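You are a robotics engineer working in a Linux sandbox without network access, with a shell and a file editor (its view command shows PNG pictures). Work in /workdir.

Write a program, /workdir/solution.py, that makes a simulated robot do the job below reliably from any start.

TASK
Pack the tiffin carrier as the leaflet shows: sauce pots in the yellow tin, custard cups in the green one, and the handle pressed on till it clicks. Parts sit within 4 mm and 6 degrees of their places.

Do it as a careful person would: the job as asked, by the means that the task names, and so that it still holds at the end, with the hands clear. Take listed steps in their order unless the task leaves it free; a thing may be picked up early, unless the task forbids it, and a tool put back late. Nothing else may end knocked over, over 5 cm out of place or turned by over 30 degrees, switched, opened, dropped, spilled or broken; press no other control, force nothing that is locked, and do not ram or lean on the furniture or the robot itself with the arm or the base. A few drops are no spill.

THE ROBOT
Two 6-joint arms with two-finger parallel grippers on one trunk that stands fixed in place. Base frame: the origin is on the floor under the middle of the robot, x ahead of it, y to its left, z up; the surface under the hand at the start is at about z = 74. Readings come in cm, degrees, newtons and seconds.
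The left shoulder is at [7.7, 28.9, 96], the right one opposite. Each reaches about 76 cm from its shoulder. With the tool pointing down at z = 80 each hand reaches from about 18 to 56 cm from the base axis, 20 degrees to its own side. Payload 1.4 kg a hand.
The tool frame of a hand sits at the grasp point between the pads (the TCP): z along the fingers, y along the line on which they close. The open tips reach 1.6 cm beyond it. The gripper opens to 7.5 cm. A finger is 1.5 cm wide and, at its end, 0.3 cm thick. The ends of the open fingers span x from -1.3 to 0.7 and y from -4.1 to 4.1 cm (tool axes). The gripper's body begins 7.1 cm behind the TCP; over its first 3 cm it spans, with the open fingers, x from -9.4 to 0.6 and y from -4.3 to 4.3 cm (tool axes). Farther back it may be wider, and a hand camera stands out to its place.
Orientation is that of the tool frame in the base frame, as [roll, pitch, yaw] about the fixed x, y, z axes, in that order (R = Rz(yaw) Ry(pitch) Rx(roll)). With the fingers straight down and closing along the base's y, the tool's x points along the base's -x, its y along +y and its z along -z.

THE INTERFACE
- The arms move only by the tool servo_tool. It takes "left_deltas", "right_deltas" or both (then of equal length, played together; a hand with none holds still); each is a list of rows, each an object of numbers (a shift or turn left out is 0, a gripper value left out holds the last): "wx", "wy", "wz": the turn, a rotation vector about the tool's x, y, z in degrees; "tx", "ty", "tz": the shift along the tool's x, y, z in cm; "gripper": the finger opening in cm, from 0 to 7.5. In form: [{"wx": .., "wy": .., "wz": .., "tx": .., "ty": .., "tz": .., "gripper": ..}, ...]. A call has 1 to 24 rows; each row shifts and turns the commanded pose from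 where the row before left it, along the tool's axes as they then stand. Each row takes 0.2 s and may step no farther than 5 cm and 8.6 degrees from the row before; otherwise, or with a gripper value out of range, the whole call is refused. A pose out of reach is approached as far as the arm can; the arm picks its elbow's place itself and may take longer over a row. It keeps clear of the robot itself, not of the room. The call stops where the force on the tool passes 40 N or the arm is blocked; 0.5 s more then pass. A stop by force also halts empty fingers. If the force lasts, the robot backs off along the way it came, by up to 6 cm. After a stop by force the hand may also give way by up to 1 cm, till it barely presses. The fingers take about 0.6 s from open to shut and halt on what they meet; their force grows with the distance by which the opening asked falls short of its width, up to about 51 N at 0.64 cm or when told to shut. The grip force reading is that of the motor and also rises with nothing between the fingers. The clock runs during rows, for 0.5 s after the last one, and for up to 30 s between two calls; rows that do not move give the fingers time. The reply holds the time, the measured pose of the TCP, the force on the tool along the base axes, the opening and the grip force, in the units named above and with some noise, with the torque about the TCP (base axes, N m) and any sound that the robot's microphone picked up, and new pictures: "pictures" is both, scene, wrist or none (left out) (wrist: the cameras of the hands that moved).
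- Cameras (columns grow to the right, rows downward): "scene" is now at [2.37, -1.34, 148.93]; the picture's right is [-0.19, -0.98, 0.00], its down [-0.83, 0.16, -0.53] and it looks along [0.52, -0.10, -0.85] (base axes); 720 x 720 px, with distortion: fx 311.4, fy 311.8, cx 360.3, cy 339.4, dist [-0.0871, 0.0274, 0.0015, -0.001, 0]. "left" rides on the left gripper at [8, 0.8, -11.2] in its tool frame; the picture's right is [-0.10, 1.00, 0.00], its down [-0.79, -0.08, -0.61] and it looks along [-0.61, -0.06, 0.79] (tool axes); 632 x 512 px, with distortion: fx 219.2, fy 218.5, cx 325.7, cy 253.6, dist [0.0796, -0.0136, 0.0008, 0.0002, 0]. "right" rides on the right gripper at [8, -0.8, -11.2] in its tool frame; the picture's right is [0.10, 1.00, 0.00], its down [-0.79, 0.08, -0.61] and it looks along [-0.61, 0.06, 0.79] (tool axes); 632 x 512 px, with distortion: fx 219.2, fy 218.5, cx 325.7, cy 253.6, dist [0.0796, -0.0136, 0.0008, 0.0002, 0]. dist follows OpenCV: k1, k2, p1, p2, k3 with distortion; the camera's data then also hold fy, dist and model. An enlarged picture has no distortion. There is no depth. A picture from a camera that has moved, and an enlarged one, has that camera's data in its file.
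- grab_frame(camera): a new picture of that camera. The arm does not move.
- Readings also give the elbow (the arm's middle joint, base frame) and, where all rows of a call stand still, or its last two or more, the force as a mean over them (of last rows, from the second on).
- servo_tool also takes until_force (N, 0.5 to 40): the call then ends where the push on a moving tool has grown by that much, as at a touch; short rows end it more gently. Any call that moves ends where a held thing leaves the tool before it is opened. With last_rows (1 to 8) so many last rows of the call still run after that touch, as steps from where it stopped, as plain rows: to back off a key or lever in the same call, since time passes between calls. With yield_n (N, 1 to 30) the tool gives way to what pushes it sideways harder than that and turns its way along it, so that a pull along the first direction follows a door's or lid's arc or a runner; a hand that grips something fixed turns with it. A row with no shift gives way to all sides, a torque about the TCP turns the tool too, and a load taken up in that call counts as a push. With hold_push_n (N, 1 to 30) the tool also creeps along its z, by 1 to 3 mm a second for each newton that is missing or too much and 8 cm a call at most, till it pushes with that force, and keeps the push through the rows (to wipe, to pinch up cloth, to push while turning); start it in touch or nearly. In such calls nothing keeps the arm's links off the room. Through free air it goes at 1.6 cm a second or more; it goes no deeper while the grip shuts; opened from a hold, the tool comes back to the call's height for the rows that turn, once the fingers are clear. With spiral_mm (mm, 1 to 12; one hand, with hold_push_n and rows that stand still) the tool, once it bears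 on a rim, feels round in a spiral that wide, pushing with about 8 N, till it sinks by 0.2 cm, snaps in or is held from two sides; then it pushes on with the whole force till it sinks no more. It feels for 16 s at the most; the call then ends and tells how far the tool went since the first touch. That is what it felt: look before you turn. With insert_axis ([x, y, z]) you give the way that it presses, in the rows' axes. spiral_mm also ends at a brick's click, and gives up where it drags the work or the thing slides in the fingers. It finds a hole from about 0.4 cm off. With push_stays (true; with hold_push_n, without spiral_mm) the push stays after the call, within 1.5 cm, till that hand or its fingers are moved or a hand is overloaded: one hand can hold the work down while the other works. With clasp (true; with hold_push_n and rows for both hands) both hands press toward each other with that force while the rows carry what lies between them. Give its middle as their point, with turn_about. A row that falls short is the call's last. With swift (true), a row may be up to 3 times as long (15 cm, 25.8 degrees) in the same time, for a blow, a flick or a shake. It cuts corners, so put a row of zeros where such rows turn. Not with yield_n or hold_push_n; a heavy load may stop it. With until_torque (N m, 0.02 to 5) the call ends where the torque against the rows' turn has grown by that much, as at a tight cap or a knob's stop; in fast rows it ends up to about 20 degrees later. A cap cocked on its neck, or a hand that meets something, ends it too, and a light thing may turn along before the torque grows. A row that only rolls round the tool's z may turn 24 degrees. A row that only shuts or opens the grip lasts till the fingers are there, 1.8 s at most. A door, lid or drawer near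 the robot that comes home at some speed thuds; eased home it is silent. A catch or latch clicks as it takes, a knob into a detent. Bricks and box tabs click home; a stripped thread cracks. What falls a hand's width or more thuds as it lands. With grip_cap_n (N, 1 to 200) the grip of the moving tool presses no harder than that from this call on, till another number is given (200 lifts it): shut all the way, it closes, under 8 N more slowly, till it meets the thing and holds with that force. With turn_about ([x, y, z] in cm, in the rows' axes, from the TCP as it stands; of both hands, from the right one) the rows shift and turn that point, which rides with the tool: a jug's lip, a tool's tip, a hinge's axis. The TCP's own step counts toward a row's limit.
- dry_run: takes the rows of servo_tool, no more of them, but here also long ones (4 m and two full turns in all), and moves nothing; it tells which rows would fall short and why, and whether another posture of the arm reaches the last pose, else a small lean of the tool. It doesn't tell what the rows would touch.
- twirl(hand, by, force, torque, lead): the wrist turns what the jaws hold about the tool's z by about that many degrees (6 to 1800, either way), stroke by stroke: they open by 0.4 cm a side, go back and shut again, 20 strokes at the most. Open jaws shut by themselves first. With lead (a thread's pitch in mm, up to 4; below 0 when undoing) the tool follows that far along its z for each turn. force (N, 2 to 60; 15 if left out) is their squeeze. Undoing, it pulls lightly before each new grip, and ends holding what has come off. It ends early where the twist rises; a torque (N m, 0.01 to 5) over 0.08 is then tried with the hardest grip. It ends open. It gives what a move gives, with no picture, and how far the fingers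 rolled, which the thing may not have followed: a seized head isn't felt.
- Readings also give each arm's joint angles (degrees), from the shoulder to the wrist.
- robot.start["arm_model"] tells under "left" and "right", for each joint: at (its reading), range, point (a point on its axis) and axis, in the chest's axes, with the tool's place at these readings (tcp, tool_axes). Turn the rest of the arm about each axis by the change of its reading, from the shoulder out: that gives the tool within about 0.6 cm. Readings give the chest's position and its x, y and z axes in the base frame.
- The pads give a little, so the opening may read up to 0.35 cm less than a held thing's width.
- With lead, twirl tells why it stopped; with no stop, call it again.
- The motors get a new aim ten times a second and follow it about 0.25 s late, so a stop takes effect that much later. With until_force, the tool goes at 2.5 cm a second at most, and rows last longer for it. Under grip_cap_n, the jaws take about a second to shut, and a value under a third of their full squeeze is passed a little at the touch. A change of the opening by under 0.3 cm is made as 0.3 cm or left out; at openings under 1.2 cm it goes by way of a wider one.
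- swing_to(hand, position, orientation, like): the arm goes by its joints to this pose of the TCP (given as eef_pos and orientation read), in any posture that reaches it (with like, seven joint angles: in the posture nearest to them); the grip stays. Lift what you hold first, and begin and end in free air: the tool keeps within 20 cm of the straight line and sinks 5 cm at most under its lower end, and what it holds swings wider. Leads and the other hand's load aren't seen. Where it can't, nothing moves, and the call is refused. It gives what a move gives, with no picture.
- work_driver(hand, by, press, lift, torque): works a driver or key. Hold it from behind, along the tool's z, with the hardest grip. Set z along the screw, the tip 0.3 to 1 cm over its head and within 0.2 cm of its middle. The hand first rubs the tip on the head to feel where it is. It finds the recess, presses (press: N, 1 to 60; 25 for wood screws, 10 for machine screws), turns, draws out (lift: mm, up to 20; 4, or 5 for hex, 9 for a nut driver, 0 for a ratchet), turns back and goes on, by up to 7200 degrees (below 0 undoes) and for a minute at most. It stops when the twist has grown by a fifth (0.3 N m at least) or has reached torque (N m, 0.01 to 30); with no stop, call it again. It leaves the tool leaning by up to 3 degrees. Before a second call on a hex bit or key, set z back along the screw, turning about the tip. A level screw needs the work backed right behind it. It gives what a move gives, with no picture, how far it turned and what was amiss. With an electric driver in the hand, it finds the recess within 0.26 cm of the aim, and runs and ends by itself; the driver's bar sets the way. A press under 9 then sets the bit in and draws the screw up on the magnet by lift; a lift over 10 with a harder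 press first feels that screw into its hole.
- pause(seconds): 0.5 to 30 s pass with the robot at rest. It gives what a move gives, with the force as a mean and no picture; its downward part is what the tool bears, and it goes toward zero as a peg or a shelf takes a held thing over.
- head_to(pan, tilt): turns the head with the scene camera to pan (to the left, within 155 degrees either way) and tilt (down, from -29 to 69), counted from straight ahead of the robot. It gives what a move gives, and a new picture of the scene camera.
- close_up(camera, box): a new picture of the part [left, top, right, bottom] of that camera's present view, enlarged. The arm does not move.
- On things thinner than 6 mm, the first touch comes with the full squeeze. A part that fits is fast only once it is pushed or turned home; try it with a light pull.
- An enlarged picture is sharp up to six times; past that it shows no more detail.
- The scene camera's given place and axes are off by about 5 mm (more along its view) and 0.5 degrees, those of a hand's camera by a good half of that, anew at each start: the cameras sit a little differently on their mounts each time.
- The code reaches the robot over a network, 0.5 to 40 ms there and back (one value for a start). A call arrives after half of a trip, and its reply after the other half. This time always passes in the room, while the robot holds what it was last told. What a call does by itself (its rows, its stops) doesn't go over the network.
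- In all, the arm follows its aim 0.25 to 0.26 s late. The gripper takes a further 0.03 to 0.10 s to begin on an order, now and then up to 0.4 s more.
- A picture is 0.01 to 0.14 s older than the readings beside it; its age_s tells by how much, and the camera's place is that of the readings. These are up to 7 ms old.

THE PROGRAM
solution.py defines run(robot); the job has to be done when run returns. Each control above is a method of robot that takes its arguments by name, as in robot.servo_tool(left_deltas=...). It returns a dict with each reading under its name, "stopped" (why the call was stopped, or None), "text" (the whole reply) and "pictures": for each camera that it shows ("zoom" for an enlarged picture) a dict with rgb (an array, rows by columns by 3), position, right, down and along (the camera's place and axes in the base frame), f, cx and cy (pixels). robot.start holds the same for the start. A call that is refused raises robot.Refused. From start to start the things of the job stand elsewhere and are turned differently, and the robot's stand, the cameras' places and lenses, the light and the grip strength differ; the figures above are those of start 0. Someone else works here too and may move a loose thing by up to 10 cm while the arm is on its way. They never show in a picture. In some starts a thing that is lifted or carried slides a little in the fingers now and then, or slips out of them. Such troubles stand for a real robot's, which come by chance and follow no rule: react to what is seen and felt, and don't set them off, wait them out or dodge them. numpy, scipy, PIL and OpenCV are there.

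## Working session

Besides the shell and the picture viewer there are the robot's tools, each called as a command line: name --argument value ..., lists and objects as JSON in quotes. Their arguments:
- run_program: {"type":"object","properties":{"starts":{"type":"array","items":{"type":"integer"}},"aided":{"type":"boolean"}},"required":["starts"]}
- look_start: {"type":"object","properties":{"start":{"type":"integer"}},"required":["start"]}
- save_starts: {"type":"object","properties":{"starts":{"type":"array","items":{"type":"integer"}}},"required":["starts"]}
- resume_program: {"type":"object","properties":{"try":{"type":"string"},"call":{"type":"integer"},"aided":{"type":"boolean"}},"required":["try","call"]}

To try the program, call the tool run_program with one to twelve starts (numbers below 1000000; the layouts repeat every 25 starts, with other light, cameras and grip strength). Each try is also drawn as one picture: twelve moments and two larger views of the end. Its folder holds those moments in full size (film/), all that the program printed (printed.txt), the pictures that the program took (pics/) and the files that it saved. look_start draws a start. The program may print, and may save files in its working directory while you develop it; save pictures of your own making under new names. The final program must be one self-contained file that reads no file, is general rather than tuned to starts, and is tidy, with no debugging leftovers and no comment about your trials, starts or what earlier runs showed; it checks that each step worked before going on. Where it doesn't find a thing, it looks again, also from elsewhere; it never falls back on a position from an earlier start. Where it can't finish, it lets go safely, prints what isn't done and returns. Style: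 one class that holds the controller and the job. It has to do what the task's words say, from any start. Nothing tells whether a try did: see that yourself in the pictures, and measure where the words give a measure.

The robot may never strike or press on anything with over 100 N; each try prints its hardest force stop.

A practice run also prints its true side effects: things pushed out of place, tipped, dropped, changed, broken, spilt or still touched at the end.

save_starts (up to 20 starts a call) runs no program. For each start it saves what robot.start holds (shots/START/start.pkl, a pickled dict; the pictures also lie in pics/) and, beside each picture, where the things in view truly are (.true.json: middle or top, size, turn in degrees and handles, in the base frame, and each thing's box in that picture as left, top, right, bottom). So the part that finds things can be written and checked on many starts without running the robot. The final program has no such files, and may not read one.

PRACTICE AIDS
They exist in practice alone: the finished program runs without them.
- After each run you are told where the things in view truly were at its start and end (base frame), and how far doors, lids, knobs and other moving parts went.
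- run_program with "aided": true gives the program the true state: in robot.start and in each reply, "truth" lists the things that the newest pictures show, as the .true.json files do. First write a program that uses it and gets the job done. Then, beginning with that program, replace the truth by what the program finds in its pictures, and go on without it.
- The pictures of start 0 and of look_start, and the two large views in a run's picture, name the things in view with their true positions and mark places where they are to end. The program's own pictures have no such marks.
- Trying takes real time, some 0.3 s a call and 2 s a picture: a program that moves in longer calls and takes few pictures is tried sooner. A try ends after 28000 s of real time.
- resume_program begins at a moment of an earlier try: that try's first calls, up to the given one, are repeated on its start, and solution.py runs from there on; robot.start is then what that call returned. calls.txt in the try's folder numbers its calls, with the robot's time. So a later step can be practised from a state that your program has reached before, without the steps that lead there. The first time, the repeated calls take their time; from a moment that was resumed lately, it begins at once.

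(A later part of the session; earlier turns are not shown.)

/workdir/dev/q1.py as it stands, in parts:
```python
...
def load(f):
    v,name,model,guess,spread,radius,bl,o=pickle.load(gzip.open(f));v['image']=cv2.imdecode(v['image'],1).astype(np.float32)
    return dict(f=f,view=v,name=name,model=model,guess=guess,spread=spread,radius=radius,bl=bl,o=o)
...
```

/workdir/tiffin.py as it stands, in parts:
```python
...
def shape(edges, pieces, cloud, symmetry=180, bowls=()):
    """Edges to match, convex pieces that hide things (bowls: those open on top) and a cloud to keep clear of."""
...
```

View /tmp/m.png

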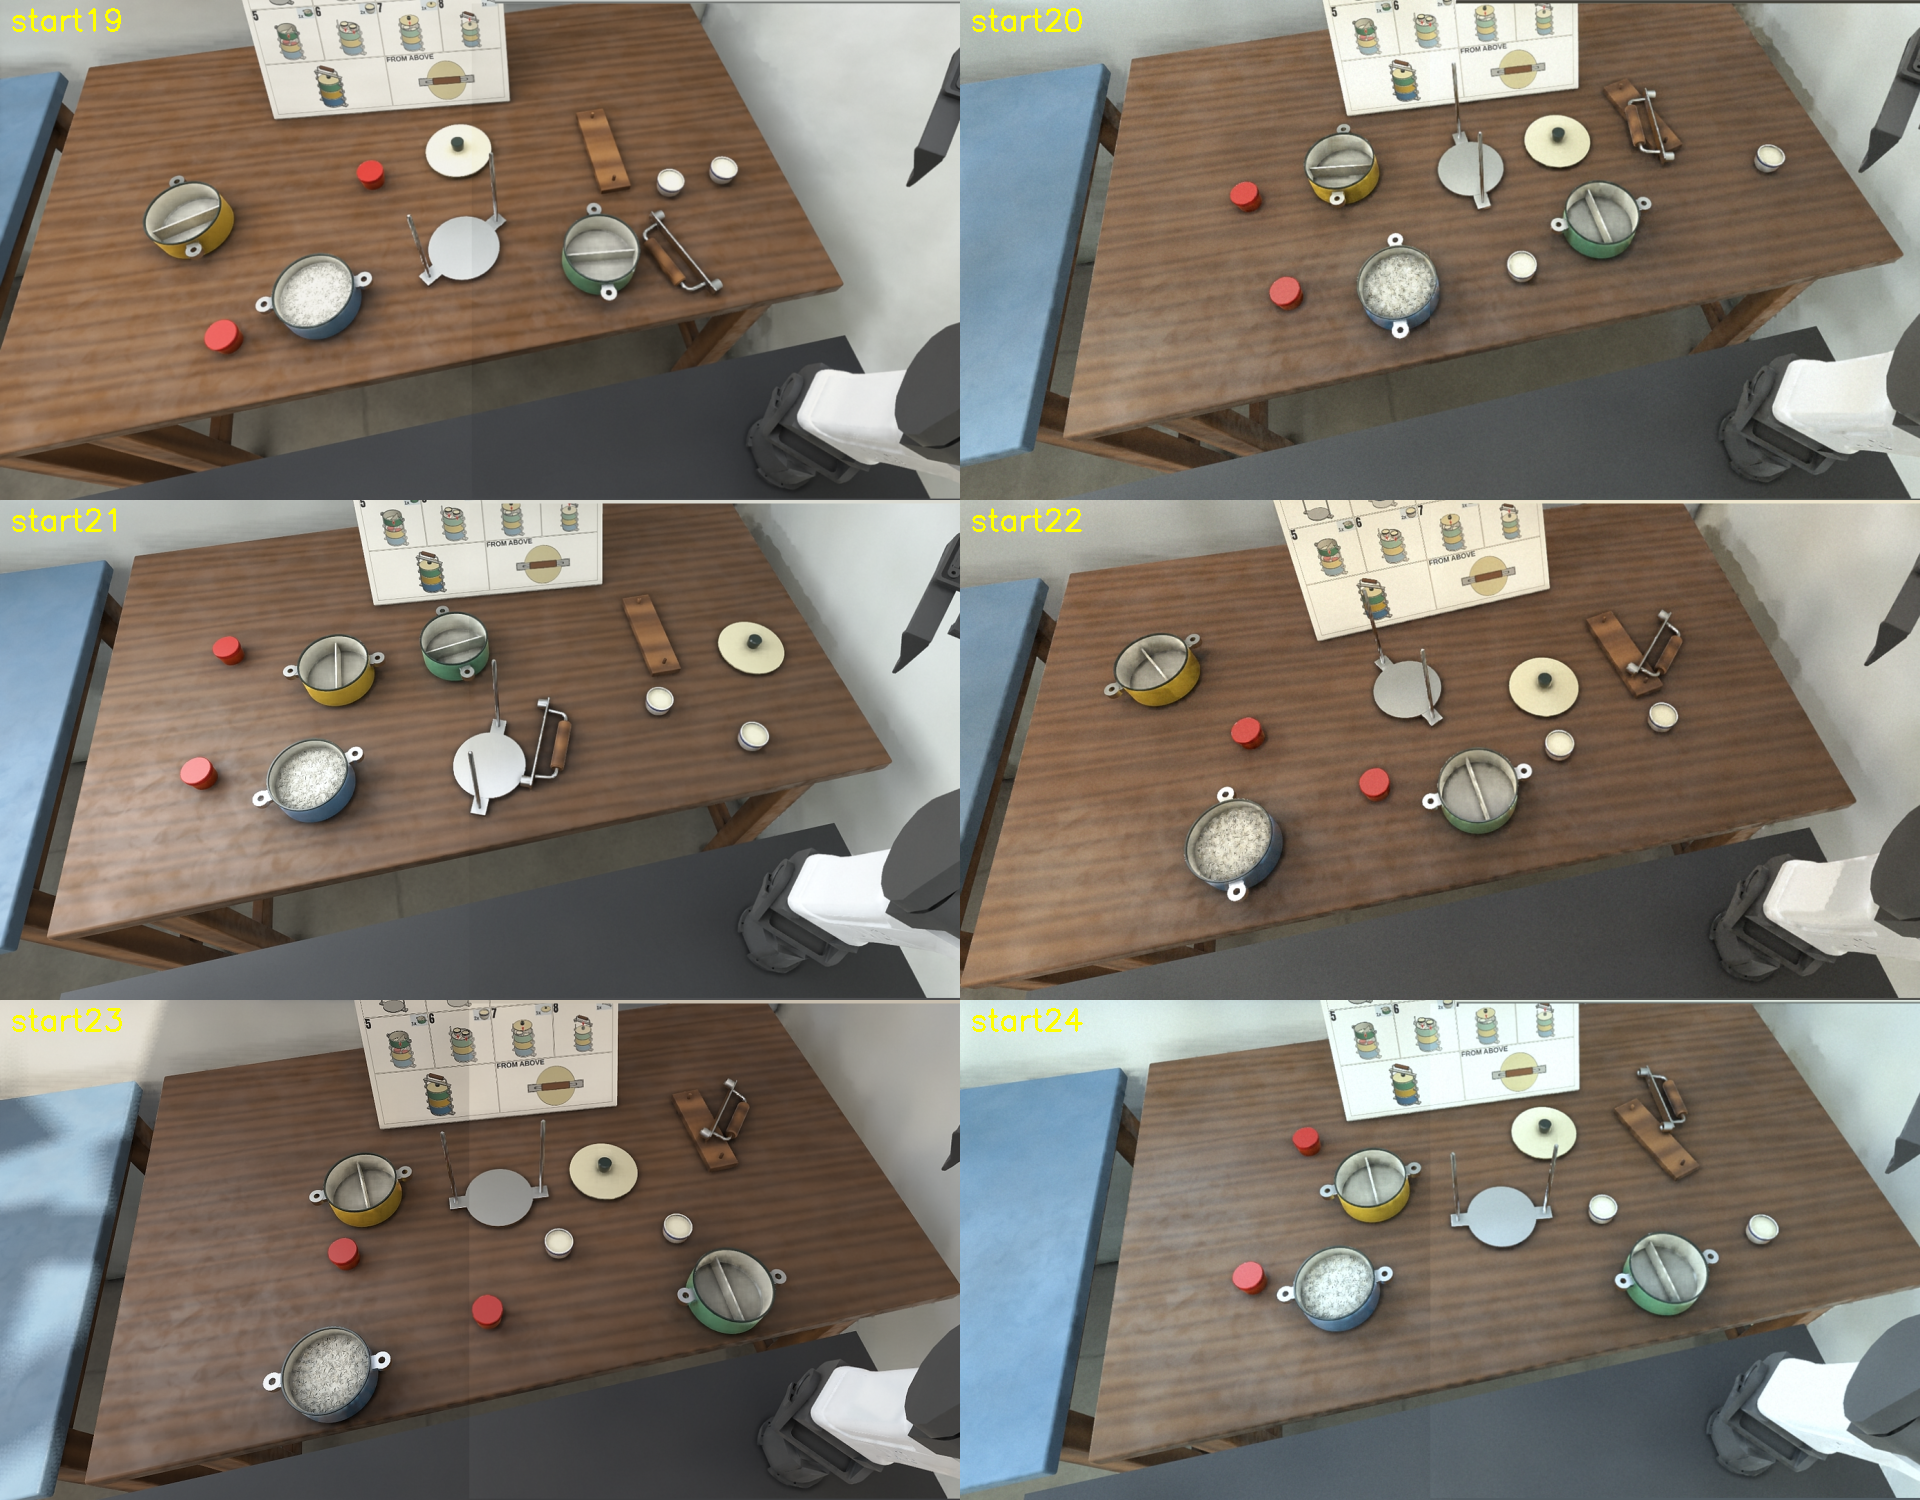

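```bash
cd /workdir; tail -5 runs/046_start21/calls.txt | cut -c1-200; grep -n "close_up" runs/046_start21/calls.txt | cut -c1-160 | tail -12; sed -n '/def frame_view/,/^$/p' src/5_seeing.py; cat runs/046_start21/pics/825_zoom.json; cat dev/replay.py | head -40
```

```text
766 945.4 s servo_tool
767 946.9 s servo_tool
768 946.9 s close_up
769 947.0 s close_up
770 947.1 s close_up
736:736 895.7 s close_up
737:737 896.1 s close_up
738:738 896.1 s close_up
744:744 910.9 s close_up
745:745 911.0 s close_up
746:746 911.1 s close_up
750:750 920.4 s close_up
752:752 921.6 s close_up
754:754 923.3 s close_up
768:768 946.9 s close_up
769:769 947.0 s close_up
770:770 947.1 s close_up
{"position": [2.33, -1.47, 148.9], "right": [-0.2087, -0.978, 0.0], "down": [-0.8288, 0.1768, -0.5308], "along": [0.5191, -0.1108, -0.8475], "f": 2087.7, "cx": 655.8, "cy": 218.6, "age_s": 0.077}"""Rebuilds the planner's first state of an unaided run from its pictures."""
from dbg import *
import glob,gzip
from scipy.spatial.transform import Rotation
def replay(d):
    zs=sorted(glob.glob(d+'/pics/*_zoom.png'))
    class R:
        Refused=KeyError
        start=pickle.load(open('/workdir/shots/4/start.pkl','rb'))
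        def close_up(s,camera,box): return {'pictures':{'zoom':loadpic(zs.pop(0))}}
    p=t.TiffinPacker(R());p.reply=dict(p.reply)
    for h in t.SIDE:
        T=t.forward(h,t.PARKED);p.reply[h+'_eef_pos']=T[:3,3];p.reply[h+'_orientation']=Rotation.from_matrix(T[:3,:3]).as_euler('xyz',degrees=True);p.arms[h]['aim']=t.PARKED.copy()
    p.lenses['scene']=loadpic(d+'/pics/001_scene.png')
    p.survey();p.level();p.places,p.backdrop={},np.zeros((0,3));p.survey()
    return p
def keep(p,k):
    pickle.dump({n:getattr(p,n) for n in('places','backdrop','edges','table')},open('/workdir/lay/%02d.pkl'%k,'wb'))
    print(k,p.missing(),'table %.2f'%p.table,{a:round(float(b)) for a,b in p.edges.items()},'leaflet',p.backdrop[:,:2].min(0).round(),p.backdrop[:,1].max().round(),flush=True)
if __name__=='__main__':
    for d in sys.argv[1:]:
        ss=sorted(glob.glob(d+'/s0*.pkz'))
        keep(state(ss[0])[0] if ss else replay(d),int(d.split('start')[1])%25)
```

```bash
cd /workdir; grep -n "def frame_view" -A8 src/*.py; python3 - <<'E'
import glob,json,cv2
for z in sorted(glob.glob('runs/046_start22/pics/*_zoom.json')):
    j=json.load(open(z))
    if j['position'][2]>140:
        print(z[-13:-10],round(j['f']),end=' | ')
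E
```

```text
src/7_job.py:83:    def frame_view(self):
src/7_job.py-84-        points = apply(self.places["frame"], self.model("frame")["cloud"])
src/7_job.py-85-        if self.held:
src/7_job.py-86-            points = np.vstack([points, apply(self.held_pose(), self.model(self.held["name"])["cloud"])])
src/7_job.py-87-        return self.view("scene", points, 1.5)
src/7_job.py-88-
src/7_job.py-89-    def refit_frame(self, view):
src/7_job.py-90-        """Measures the frame anew; while a hand hides part of it, the old measure stands unless it fits worse."""
src/7_job.py-91-        old = self.quality(view, "frame", self.places["frame"]) if self.held else 0.0
005 799 | 006 809 | 007 1818 | 008 1766 | 009 1833 | 010 1796 | 011 1789 | 012 1828 | 014 1735 | 015 1704 | 016 1835 | 017 802 | 018 813 | 019 1820 | 020 1766 | 021 1833 | 022 1796 | 023 1788 | 025 802 | 026 813 | 027 1789 | 028 1828 | 062 802 | 063 813 | 064 1789 | 065 1830 | 092 802 | 093 813 | 094 1789 | 095 1840 | 119 1837 | 124 1837 | 127 1837 | 137 1840 | 146 1839 | 156 1839 | 160 1840 | 171 802 | 172 813 | 173 1789 | 174 1840 | 191 1839 | 194 1837 | 198 1839 | 202 1840 | 213 802 | 214 813 | 215 1789 | 216 1842 | 234 1840 | 238 1840 | 241 1840 | 248 1840 | 257 1840 | 265 802 | 266 813 | 267 1789 | 268 1840 | 294 802 | 295 813 | 296 1789 | 297 1840 | 314 1840 | 318 1840 | 321 1840 | 330 1840 | 336 1840 | 344 802 | 345 813 | 346 1789 | 347 1842 | 365 1837 | 369 1837 | 372 1837 | 377 1840 | 383 1840 | 387 1840 | 396 802 | 397 813 | 398 1789 | 399 1840 | 413 1840 | 417 1840 | 420 1840 | 428 1840 | 435 802 | 436 813 | 437 1789 | 438 1840 | 452 1840 | 457 1840 | 460 1840 | 467 1840 | 476 1840 | 483 802 | 484 813 | 485 1789 | 486 1840 | 503 1840 | 506 1840 | 512 1840 | 521 1840 | 530 1840 | 539 1840 | 548 802 | 549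 813 | 550 1789 | 551 1840 | 565 1839 | 569 1839 | 572 1839 | 581 1839 | 585 1839 | 593 802 | 594 813 | 595 1839 | 618 802 | 619 813 | 620 1840 | 
```

```bash
cd /workdir; cat > dev/steps.py <<'E'
"""Montage of the frame pictures that follow each table survey (hands parked)."""
import glob,json,cv2,sys,numpy as np
rows=[]
for d in sys.argv[1:]:
    js=[(z,json.load(open(z))) for z in sorted(glob.glob(d+'/pics/*_zoom.json'))]
    js=[(z,j) for z,j in js if j['position'][2]>140]
    groups=[];last=-9
    for z,j in js:
        n=int(z.split('/')[-1].split('_')[0])
        if j['f']<1000 and not (groups and groups[-1][-1][2]<1000 and n==last+1): groups.append([(n,z,j['f'])])
        elif groups and n==groups[-1][-1][0]+1: groups[-1].append((n,z,j['f']))
        last=n
    ims=[]
    for g in groups:
        im=cv2.imread(g[-1][1].replace('.json','.png'))
        s=200/max(im.shape[:2]);im=cv2.resize(im,None,fx=s,fy=s,interpolation=cv2.INTER_AREA)
        c=np.zeros((200,200,3),np.uint8);c[:im.shape[0],:im.shape[1]]=im[:200,:200]
        cv2.putText(c,d.split('start')[1]+':'+str(g[-1][0]),(2,14),0,.5,(0,255,255),1);ims.append(c)
    ims=ims[-9:];ims=[0*ims[0]]*(9-len(ims))+ims
    rows.append(np.hstack(ims))
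cv2.imwrite('/tmp/m.png',np.vstack(rows))
E
python3 dev/steps.py runs/046_start*
```

```text
(no output)
```

View /tmp/m.png

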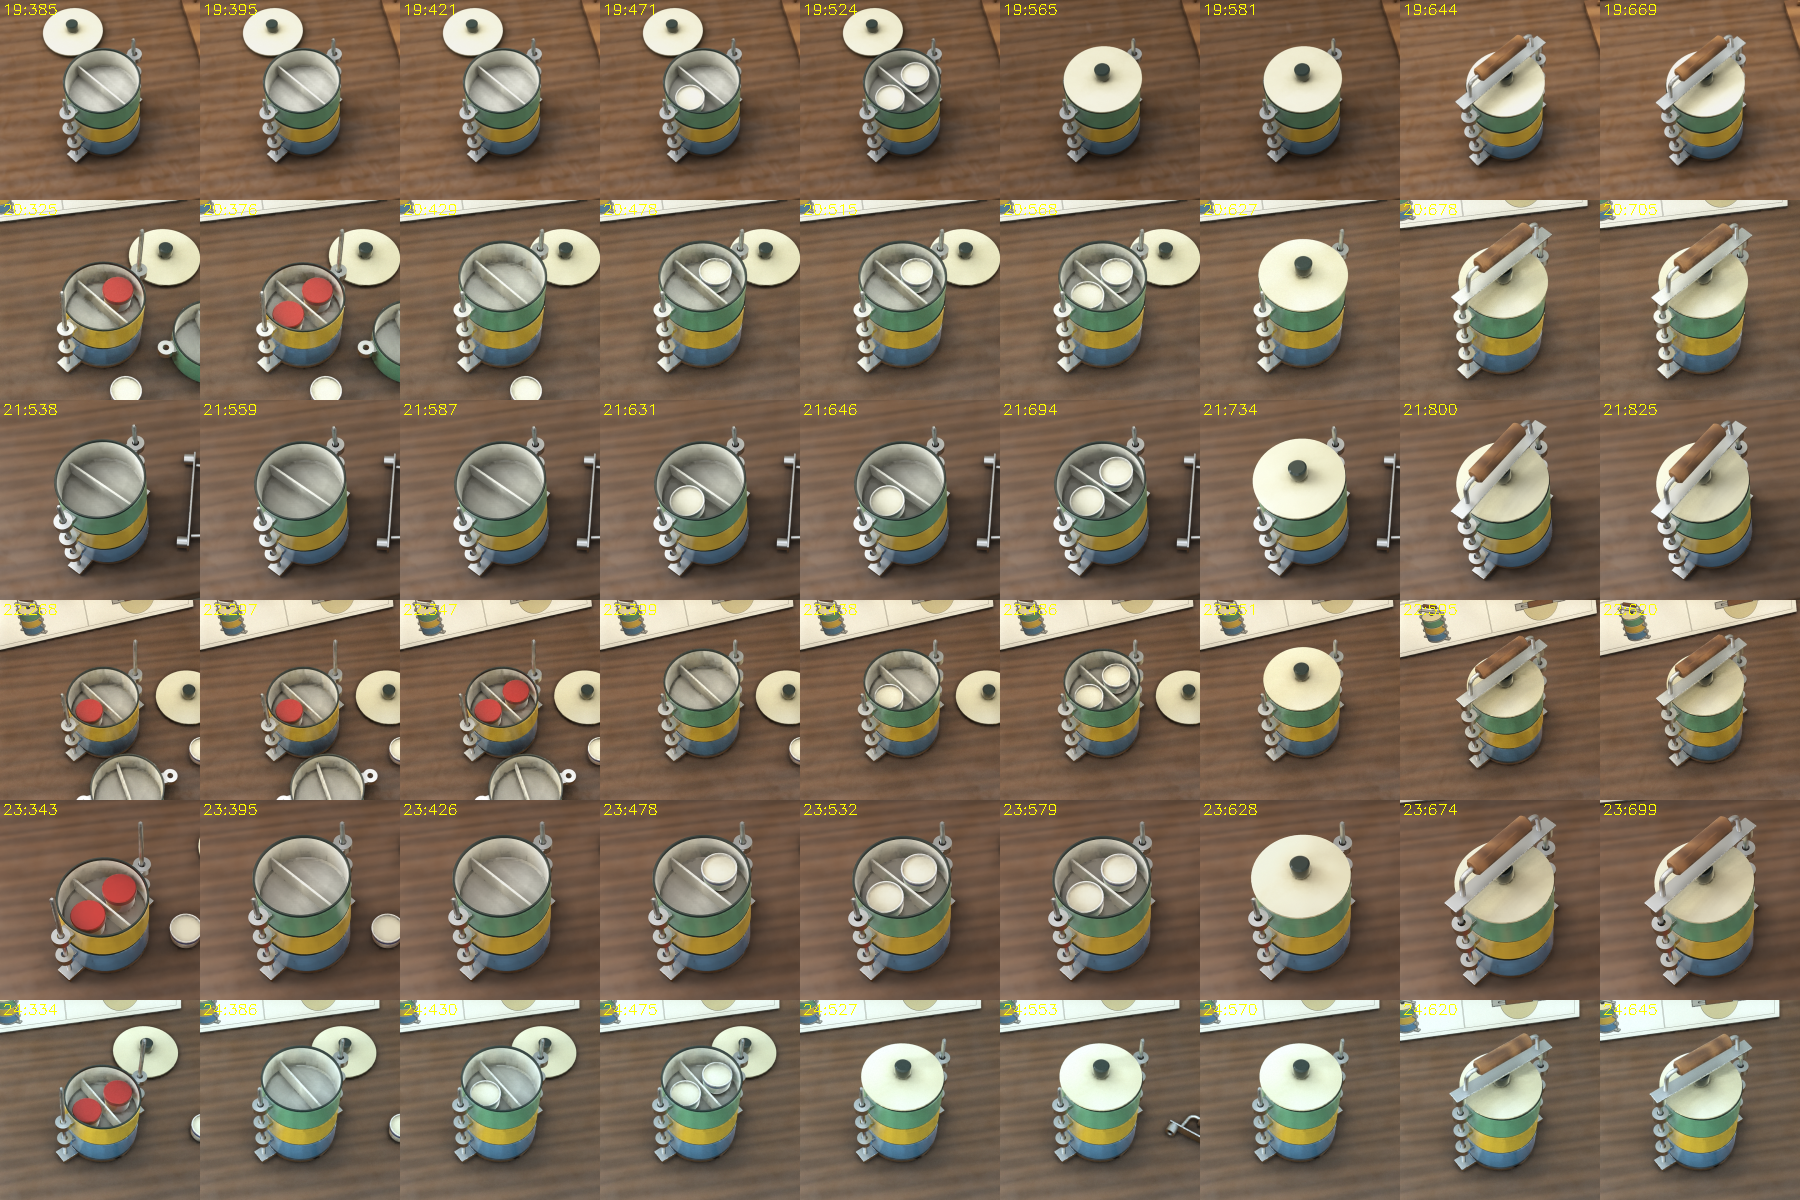

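run_program --starts '[218,200,203,206,209,212,215,221,224,202,207,211]'

```text
start 218: the program ran to its end; ended at 672 s after 562 calls; force stops 0; side effects: none; picture: runs/047_start218/film.png
truly, at the start (base frame, cm): carrier frame middle [38.9, -1.1, 82.8], turned -33.0 degrees; blue tin middle [58.0, -1.5, 76.5], turned -86.0 degrees; yellow tin middle [62.5, 15.0, 76.5], turned -171.0 degrees; green tin middle [40.0, -20.1, 76.5], turned -25.0 degrees; sauce pot middle [42.3, 32.5, 75.4], turned -20.0 degrees; sauce pot middle [53.0, 39.9, 75.4], turned -8.0 degrees; custard cup middle [34.9, -36.2, 75.3], turned 43.0 degrees; custard cup middle [37.6, -55.8, 75.3], turned -116.0 degrees; cream lid middle [60.9, -22.6, 75.6], turned -130.0 degrees; carrier handle middle [57.1, -45.5, 75.6], turned 54.0 degrees; peg board middle [59.5, -39.1, 75.1], turned -115.0 degrees
truly, at the end (base frame, cm): carrier frame middle [38.9, -1.1, 82.8], turned -33.0 degrees; blue tin middle [39.1, -1.1, 77.3], turned -33.0 degrees; yellow tin middle [39.1, -1.2, 81.8], turned 148.0 degrees; green tin middle [39.1, -1.2, 86.3], turned -32.0 degrees; sauce pot middle [36.9, 0.1, 81.4], turned -52.0 degrees; sauce pot middle [41.2, -2.5, 81.4], turned -71.0 degrees; custard cup middle [41.4, -2.8, 85.8], turned -155.0 degrees; cream lid middle [39.2, -1.3, 89.7], turned -103.0 degrees; carrier handle middle [38.9, -1.1, 93.2], turned 147.0 degrees
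Trouble: the second pot has slid too far in the fingers
The tiffin carrier is packed.

start 200: the program ran to its end; ended at 692 s after 563 calls; force stops 0; side effects: none; picture: runs/047_start200/film.png
truly, at the start (base frame, cm): carrier frame middle [52.9, -10.4, 82.8], turned -91.0 degrees; blue tin middle [37.3, 4.7, 76.5], turned -93.0 degrees; yellow tin middle [58.4, 9.3, 76.5], turned -112.0 degrees; green tin middle [34.0, -17.1, 76.5], turned 77.0 degrees; sauce pot middle [39.2, 32.4, 75.4], turned -88.0 degrees; sauce pot middle [45.0, 22.3, 75.4], turned 9.0 degrees; custard cup middle [50.7, -58.1, 75.3], turned 162.0 degrees; custard cup middle [42.5, -50.2, 75.3], turned -115.0 degrees; cream lid middle [55.1, -27.2, 75.6], turned 86.0 degrees; carrier handle middle [37.6, -40.8, 74.9], turned 148.0 degrees
truly, at the end (base frame, cm): carrier frame middle [46.2, -12.7, 82.8], turned -65.0 degrees; blue tin middle [46.2, -12.7, 77.3], turned -65.0 degrees; yellow tin middle [46.1, -12.7, 81.8], turned -65.0 degrees; green tin middle [46.2, -12.7, 86.3], turned 115.0 degrees; sauce pot middle [47.3, -15.1, 81.4], turned -105.0 degrees; sauce pot middle [45.0, -10.3, 81.4], turned -174.0 degrees; custard cup middle [45.0, -10.3, 85.8], turned -113.0 degrees; custard cup middle [47.3, -15.1, 85.8], turned 60.0 degrees; cream lid middle [46.1, -12.8, 89.7], turned 111.0 degrees; carrier handle middle [46.2, -12.7, 93.2], turned 115.0 degrees
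The tiffin carrier is packed.

start 203: the program ran to its end; ended at 847 s after 659 calls; force stops 0; side effects: none; picture: runs/047_start203/film.png
truly, at the start (base frame, cm): carrier frame middle [40.0, -18.0, 82.8], turned -169.0 degrees; blue tin middle [39.2, 0.3, 76.5], turned 70.0 degrees; yellow tin middle [58.5, 0.2, 76.5], turned 36.0 degrees; green tin middle [36.3, -36.0, 76.5], turned -27.0 degrees; sauce pot middle [35.6, 18.4, 75.4], turned -108.0 degrees; sauce pot middle [56.3, 13.8, 75.4], turned 176.0 degrees; custard cup middle [67.4, -58.0, 75.3], turned -8.0 degrees; custard cup middle [42.2, -58.9, 75.3], turned 46.0 degrees; cream lid middle [58.8, -27.1, 75.6], turned -35.0 degrees; carrier handle middle [47.7, -61.3, 74.9], turned 91.0 degrees; peg board middle [57.0, -46.0, 75.1], turned -90.0 degrees; copper cooler middle [37.0, 75.6, 79.1], turned -90.0 degrees
truly, at the end (base frame, cm): carrier frame middle [46.3, -14.7, 82.8], turned 109.0 degrees; blue tin middle [46.2, -14.6, 77.3], turned 108.0 degrees; yellow tin middle [46.2, -14.6, 81.8], turned 109.0 degrees; green tin middle [46.3, -14.7, 86.3], turned -71.0 degrees; sauce pot middle [47.1, -17.1, 81.4], turned -126.0 degrees; cream lid middle [46.2, -14.8, 89.7], turned -17.0 degrees; carrier handle middle [46.3, -14.7, 93.2], turned 109.0 degrees
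Trouble: the frame is not where it was
The tiffin carrier is packed.

start 206: the program ran to its end; ended at 778 s after 581 calls; force stops 0; side effects: none; picture: runs/047_start206/film.png
truly, at the start (base frame, cm): carrier frame middle [42.2, -13.6, 82.8], turned -8.0 degrees; blue tin middle [41.0, 1.5, 76.5], turned 0.0 degrees; yellow tin middle [46.6, 20.4, 76.5], turned 82.0 degrees; green tin middle [37.4, -38.0, 76.5], turned -45.0 degrees; sauce pot middle [35.2, 19.9, 75.4], turned -103.0 degrees; sauce pot middle [54.9, -0.1, 75.4], turned 14.0 degrees; custard cup middle [65.5, -54.3, 75.3], turned -115.0 degrees; custard cup middle [60.4, -28.2, 75.3], turned -12.0 degrees; cream lid middle [61.8, -14.3, 75.6], turned 127.0 degrees; carrier handle middle [42.9, -60.8, 74.9], turned -154.0 degrees; peg board middle [57.0, -46.0, 75.1], turned -90.0 degrees
truly, at the end (base frame, cm): carrier frame middle [46.7, -14.8, 82.8], turned -70.0 degrees; blue tin middle [46.8, -14.9, 77.3], turned 110.0 degrees; yellow tin middle [46.7, -14.9, 81.8], turned -71.0 degrees; green tin middle [46.7, -14.8, 86.3], turned -70.0 degrees; sauce pot middle [45.8, -12.5, 81.4], turned 97.0 degrees; sauce pot middle [47.7, -17.5, 81.4], turned 93.0 degrees; custard cup middle [47.7, -17.4, 85.8], turned 9.0 degrees; custard cup middle [45.9, -12.2, 85.8], turned 37.0 degrees; cream lid middle [46.8, -14.7, 89.7], turned 116.0 degrees; carrier handle middle [46.7, -14.8, 93.2], turned 110.0 degrees
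Trouble: the green tin is not where it was
The tiffin carrier is packed.

start 209: the program ran to its end; ended at 711 s after 565 calls; force stops 0; side effects: none; picture: runs/047_start209/film.png
truly, at the start (base frame, cm): carrier frame middle [41.7, -13.8, 82.8], turned 150.0 degrees; blue tin middle [33.4, 7.6, 76.5], turned -9.0 degrees; yellow tin middle [50.6, 6.0, 76.5], turned -93.0 degrees; green tin middle [33.1, -34.5, 76.5], turned 83.0 degrees; sauce pot middle [33.2, 22.3, 75.4], turned 123.0 degrees; sauce pot middle [43.1, 19.4, 75.4], turned 161.0 degrees; custard cup middle [35.9, -61.9, 75.3], turned -74.0 degrees; custard cup middle [27.1, -48.1, 75.3], turned 168.0 degrees; cream lid middle [47.4, -33.0, 75.6], turned -80.0 degrees; carrier handle middle [63.2, -41.1, 75.3], turned -80.0 degrees; peg board middle [54.1, -48.1, 75.1], turned -90.0 degrees
truly, at the end (base frame, cm): carrier frame middle [44.8, -11.2, 82.8], turned 115.0 degrees; blue tin middle [44.9, -11.1, 77.3], turned -64.0 degrees; yellow tin middle [44.8, -11.1, 81.8], turned -64.0 degrees; green tin middle [44.7, -11.2, 86.3], turned 115.0 degrees; sauce pot middle [43.5, -8.7, 81.4], turned -31.0 degrees; sauce pot middle [45.9, -13.7, 81.4], turned 178.0 degrees; cream lid middle [44.8, -11.3, 89.7], turned -55.0 degrees; carrier handle middle [44.8, -11.2, 93.2], turned 115.0 degrees
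Trouble: the right arm was stopped: stopped in row 7 (right hand): the held thing left the tool; the commanded pose is now the measured one
The tiffin carrier is packed.

start 212: the program ran to its end; ended at 730 s after 573 calls; force stops 0; side effects: none; picture: runs/047_start212/film.png
truly, at the start (base frame, cm): carrier frame middle [44.8, -3.4, 82.8], turned -158.0 degrees; blue tin middle [37.7, 31.6, 76.5], turned -72.0 degrees; yellow tin middle [36.6, 13.8, 76.5], turned 179.0 degrees; green tin middle [44.1, -41.5, 76.5], turned -91.0 degrees; sauce pot middle [56.5, 14.5, 75.4], turned -168.0 degrees; sauce pot middle [64.2, 34.1, 75.4], turned 143.0 degrees; custard cup middle [51.9, -18.7, 75.3], turned -154.0 degrees; custard cup middle [35.5, -21.0, 75.3], turned -153.0 degrees; cream lid middle [63.1, -17.5, 75.6], turned 174.0 degrees; carrier handle middle [63.1, -42.1, 75.9], turned -142.0 degrees
truly, at the end (base frame, cm): carrier frame middle [42.6, -5.7, 82.8], turned 124.0 degrees; blue tin middle [42.7, -5.6, 77.3], turned -55.0 degrees; yellow tin middle [42.7, -5.7, 81.8], turned 124.0 degrees; green tin middle [42.6, -5.8, 86.3], turned -56.0 degrees; sauce pot middle [44.2, -8.1, 81.4], turned -130.0 degrees; custard cup middle [41.2, -3.5, 85.8], turned -120.0 degrees; custard cup middle [44.1, -8.0, 85.8], turned -28.0 degrees; cream lid middle [42.7, -5.8, 89.7], turned -167.0 degrees; carrier handle middle [42.6, -5.7, 93.2], turned 124.0 degrees
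Trouble: the right arm was stopped: row 1 (row 1: the arm can't take that pose from this posture; short by 0.0 cm and 3.0 degrees)
Trouble: the left arm was stopped: stopped in row 6 (left hand): the held thing left the tool; the commanded pose is now the measured one
The tiffin carrier is packed.

start 215: the program ran to its end; ended at 777 s after 640 calls; force stops 0; side effects: none; picture: runs/047_start215/film.png
truly, at the start (base frame, cm): carrier frame middle [35.0, -2.5, 82.8], turned 85.0 degrees; blue tin middle [39.2, 20.2, 76.5], turned -96.0 degrees; yellow tin middle [61.5, 39.0, 76.5], turned -114.0 degrees; green tin middle [38.0, -21.4, 76.5], turned 163.0 degrees; sauce pot middle [57.9, 15.5, 75.4], turned -118.0 degrees; sauce pot middle [59.0, 4.6, 75.4], turned 123.0 degrees; custard cup middle [53.7, -51.3, 75.4], turned -67.0 degrees; custard cup middle [31.7, -38.2, 75.3], turned -105.0 degrees; cream lid middle [55.2, -21.9, 75.6], turned -12.0 degrees; carrier handle middle [58.4, -42.7, 74.9], turned -144.0 degrees; peg board middle [50.1, -38.5, 75.1], turned -64.0 degrees
truly, at the end (base frame, cm): carrier frame middle [40.4, -4.5, 82.8], turned 126.0 degrees; blue tin middle [40.3, -4.5, 77.3], turned -54.0 degrees; yellow tin middle [40.2, -4.4, 81.8], turned 126.0 degrees; green tin middle [40.3, -4.4, 86.3], turned 125.0 degrees; sauce pot middle [38.6, -2.3, 81.4], turned -173.0 degrees; cream lid middle [40.4, -4.5, 89.7], turned 23.0 degrees; carrier handle middle [40.4, -4.5, 93.2], turned 126.0 degrees; peg board middle [50.1, -38.5, 75.1], turned -64.0 degrees
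Trouble: the frame is not where it was
The tiffin carrier is packed.

start 221: the program ran to its end; ended at 620 s after 538 calls; force stops 0; side effects: none; picture: runs/047_start221/film.png
truly, at the start (base frame, cm): carrier frame middle [38.0, -4.2, 82.8], turned 158.0 degrees; blue tin middle [39.8, 21.0, 76.5], turned 108.0 degrees; yellow tin middle [58.6, 17.1, 76.5], turned -91.0 degrees; green tin middle [59.6, -2.3, 76.5], turned -171.0 degrees; sauce pot middle [67.1, 34.8, 75.4], turned 44.0 degrees; sauce pot middle [44.7, 37.3, 75.4], turned 170.0 degrees; custard cup middle [33.8, -44.4, 75.3], turned 63.0 degrees; custard cup middle [42.8, -32.4, 75.3], turned -120.0 degrees; cream lid middle [50.5, -52.1, 75.6], turned 132.0 degrees; carrier handle middle [39.5, -13.7, 74.9], turned -23.0 degrees; peg board middle [57.0, -36.0, 75.1], turned -90.0 degrees
truly, at the end (base frame, cm): carrier frame middle [37.9, -1.0, 82.8], turned 132.0 degrees; blue tin middle [37.9, -0.9, 77.3], turned 132.0 degrees; yellow tin middle [37.9, -0.9, 81.8], turned -48.0 degrees; green tin middle [38.0, -1.0, 86.3], turned 132.0 degrees; sauce pot middle [39.7, -3.0, 81.4], turned -20.0 degrees; sauce pot middle [36.1, 1.1, 81.4], turned 106.0 degrees; cream lid middle [38.0, -0.9, 89.7], turned -156.0 degrees; carrier handle middle [37.9, -1.0, 93.2], turned 132.0 degrees
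The tiffin carrier is packed.

start 224: the program ran to its end; ended at 825 s after 642 calls; force stops 0; side effects: none; picture: runs/047_start224/film.png
truly, at the start (base frame, cm): carrier frame middle [44.5, -12.8, 82.8], turned -96.0 degrees; blue tin middle [36.6, 12.6, 76.5], turned -89.0 degrees; yellow tin middle [53.0, 6.1, 76.5], turned -84.0 degrees; green tin middle [29.4, -33.3, 76.5], turned -86.0 degrees; sauce pot middle [41.2, 25.0, 75.4], turned -145.0 degrees; sauce pot middle [64.6, 16.1, 75.4], turned -109.0 degrees; custard cup middle [33.4, -50.9, 75.3], turned -122.0 degrees; custard cup middle [41.8, -28.2, 75.3], turned -45.0 degrees; cream lid middle [59.2, -23.5, 75.6], turned 87.0 degrees; carrier handle middle [61.6, -46.5, 75.5], turned -4.0 degrees; peg board middle [54.2, -42.0, 75.1], turned -72.0 degrees; copper cooler middle [32.0, 75.6, 79.1], turned -90.0 degrees
truly, at the end (base frame, cm): carrier frame middle [45.2, -13.2, 82.8], turned -67.0 degrees; blue tin middle [45.3, -13.2, 77.3], turned -67.0 degrees; yellow tin middle [45.3, -13.3, 81.8], turned -67.0 degrees; green tin middle [45.2, -13.2, 86.3], turned -67.0 degrees; sauce pot middle [46.3, -15.5, 81.4], turned -125.0 degrees; cream lid middle [45.1, -13.1, 89.7], turned 110.0 degrees; carrier handle middle [45.2, -13.2, 93.2], turned 113.0 degrees
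Trouble: the left arm was stopped: stopped in row 6 (left hand): the held thing left the tool; the commanded pose is now the measured one
Trouble: the left arm was stopped: stopped in row 1 (left hand): the held thing left the tool; the commanded pose is now the measured one
Trouble: the first cup is not where it was
Trouble: the right arm was stopped: stopped in row 5 (right hand): the held thing left the tool; the commanded pose is now the measured one
The tiffin carrier is packed.

start 202: the program ran to its end; ended at 816 s after 649 calls; force stops 0; side effects: none; picture: runs/047_start202/film.png
truly, at the start (base frame, cm): carrier frame middle [50.9, -11.9, 82.8], turned -46.0 degrees; blue tin middle [32.2, 11.8, 76.5], turned -122.0 degrees; yellow tin middle [52.2, 5.8, 76.5], turned 4.0 degrees; green tin middle [28.2, -28.2, 76.5], turned 94.0 degrees; sauce pot middle [61.0, 24.3, 75.4], turned 120.0 degrees; sauce pot middle [39.9, 32.1, 75.4], turned 17.0 degrees; custard cup middle [41.6, -27.4, 75.3], turned -70.0 degrees; custard cup middle [27.0, -49.9, 75.3], turned 171.0 degrees; cream lid middle [54.7, -31.3, 75.6], turned -168.0 degrees; carrier handle middle [54.3, -49.5, 75.2], turned 159.0 degrees; peg board middle [45.7, -45.0, 75.1], turned -69.0 degrees; leaflet middle [76.5, -11.2, 87.3], turned -81.0 degrees
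truly, at the end (base frame, cm): carrier frame middle [45.1, -12.8, 82.8], turned -66.0 degrees; blue tin middle [45.1, -12.8, 77.3], turned -66.0 degrees; yellow tin middle [45.2, -12.9, 81.8], turned 115.0 degrees; green tin middle [45.2, -12.8, 86.3], turned 115.0 degrees; sauce pot middle [46.4, -15.2, 81.4], turned 25.0 degrees; cream lid middle [45.2, -12.8, 89.7], turned -143.0 degrees; carrier handle middle [45.1, -12.8, 93.2], turned 114.0 degrees; peg board middle [45.7, -45.0, 75.1], turned -69.0 degrees
Trouble: the right arm was stopped: row 1 (row 1: the arm can't take that pose from this posture; short by 0.0 cm and 5.0 degrees)
Trouble: the left arm was stopped: stopped in row 7 (left hand): the held thing left the tool; the commanded pose is now the measured one
Trouble: the blue tin is not where it was
The tiffin carrier is packed.

start 207: the program ran to its end; ended at 734 s after 620 calls; force stops 0; side effects: none; picture: runs/047_start207/film.png
truly, at the start (base frame, cm): carrier frame middle [48.0, -5.0, 82.8], turned -90.0 degrees; blue tin middle [41.9, 15.2, 76.5], turned 89.0 degrees; yellow tin middle [60.1, 35.1, 76.5], turned 147.0 degrees; green tin middle [35.1, -10.0, 76.5], turned -88.0 degrees; sauce pot middle [40.7, 41.2, 75.4], turned -179.0 degrees; sauce pot middle [33.0, 29.5, 75.4], turned -143.0 degrees; custard cup middle [38.9, -30.7, 75.3], turned -18.0 degrees; custard cup middle [48.9, -48.7, 75.3], turned -162.0 degrees; cream lid middle [51.8, -21.4, 75.6], turned 91.0 degrees; carrier handle middle [63.0, -47.8, 75.5], turned -61.0 degrees; peg board middle [62.6, -38.9, 75.1], turned -128.0 degrees
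truly, at the end (base frame, cm): carrier frame middle [48.7, -6.3, 82.8], turned -59.0 degrees; blue tin middle [48.7, -6.5, 77.3], turned 121.0 degrees; yellow tin middle [48.8, -6.4, 81.8], turned 121.0 degrees; green tin middle [48.7, -6.4, 86.3], turned -59.0 degrees; sauce pot middle [47.4, -4.0, 81.4], turned -13.0 degrees; sauce pot middle [50.3, -8.6, 81.4], turned -143.0 degrees; cream lid middle [48.7, -6.3, 89.7], turned 107.0 degrees; carrier handle middle [48.7, -6.3, 93.2], turned 120.0 degrees
The tiffin carrier is packed.

start 211: the program ran to its end; ended at 678 s after 588 calls; force stops 0; side effects: none; picture: runs/047_start211/film.png
truly, at the start (base frame, cm): carrier frame middle [36.8, 1.3, 82.8], turned -10.0 degrees; blue tin middle [36.9, 23.8, 76.5], turned 4.0 degrees; yellow tin middle [55.2, 15.3, 76.5], turned 67.0 degrees; green tin middle [33.2, -19.3, 76.5], turned -101.0 degrees; sauce pot middle [25.9, 39.8, 75.4], turned -177.0 degrees; sauce pot middle [41.8, 41.7, 75.4], turned 26.0 degrees; custard cup middle [29.2, -42.9, 75.3], turned -82.0 degrees; custard cup middle [48.7, -41.2, 75.3], turned 42.0 degrees; cream lid middle [57.4, -18.6, 75.6], turned 134.0 degrees; carrier handle middle [56.3, -3.0, 74.9], turned 4.0 degrees; peg board middle [52.0, -31.0, 75.1], turned -90.0 degrees
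truly, at the end (base frame, cm): carrier frame middle [36.7, 0.0, 82.8], turned -46.0 degrees; blue tin middle [36.9, 0.0, 77.3], turned -46.0 degrees; yellow tin middle [36.8, 0.0, 81.8], turned 134.0 degrees; green tin middle [36.8, 0.0, 86.3], turned -46.0 degrees; sauce pot middle [34.9, 1.9, 81.4], turned 78.0 degrees; sauce pot middle [38.7, -1.9, 81.4], turned 85.0 degrees; custard cup middle [35.0, 1.8, 85.8], turned -97.0 degrees; custard cup middle [38.7, -2.0, 85.8], turned -124.0 degrees; cream lid middle [36.9, -0.1, 89.7], turned 166.0 degrees; carrier handle middle [36.7, 0.0, 93.2], turned 134.0 degrees
Trouble: the right arm was stopped: stopped in row 9 (right hand): the held thing left the tool; the commanded pose is now the measured one
The tiffin carrier is packed.
```

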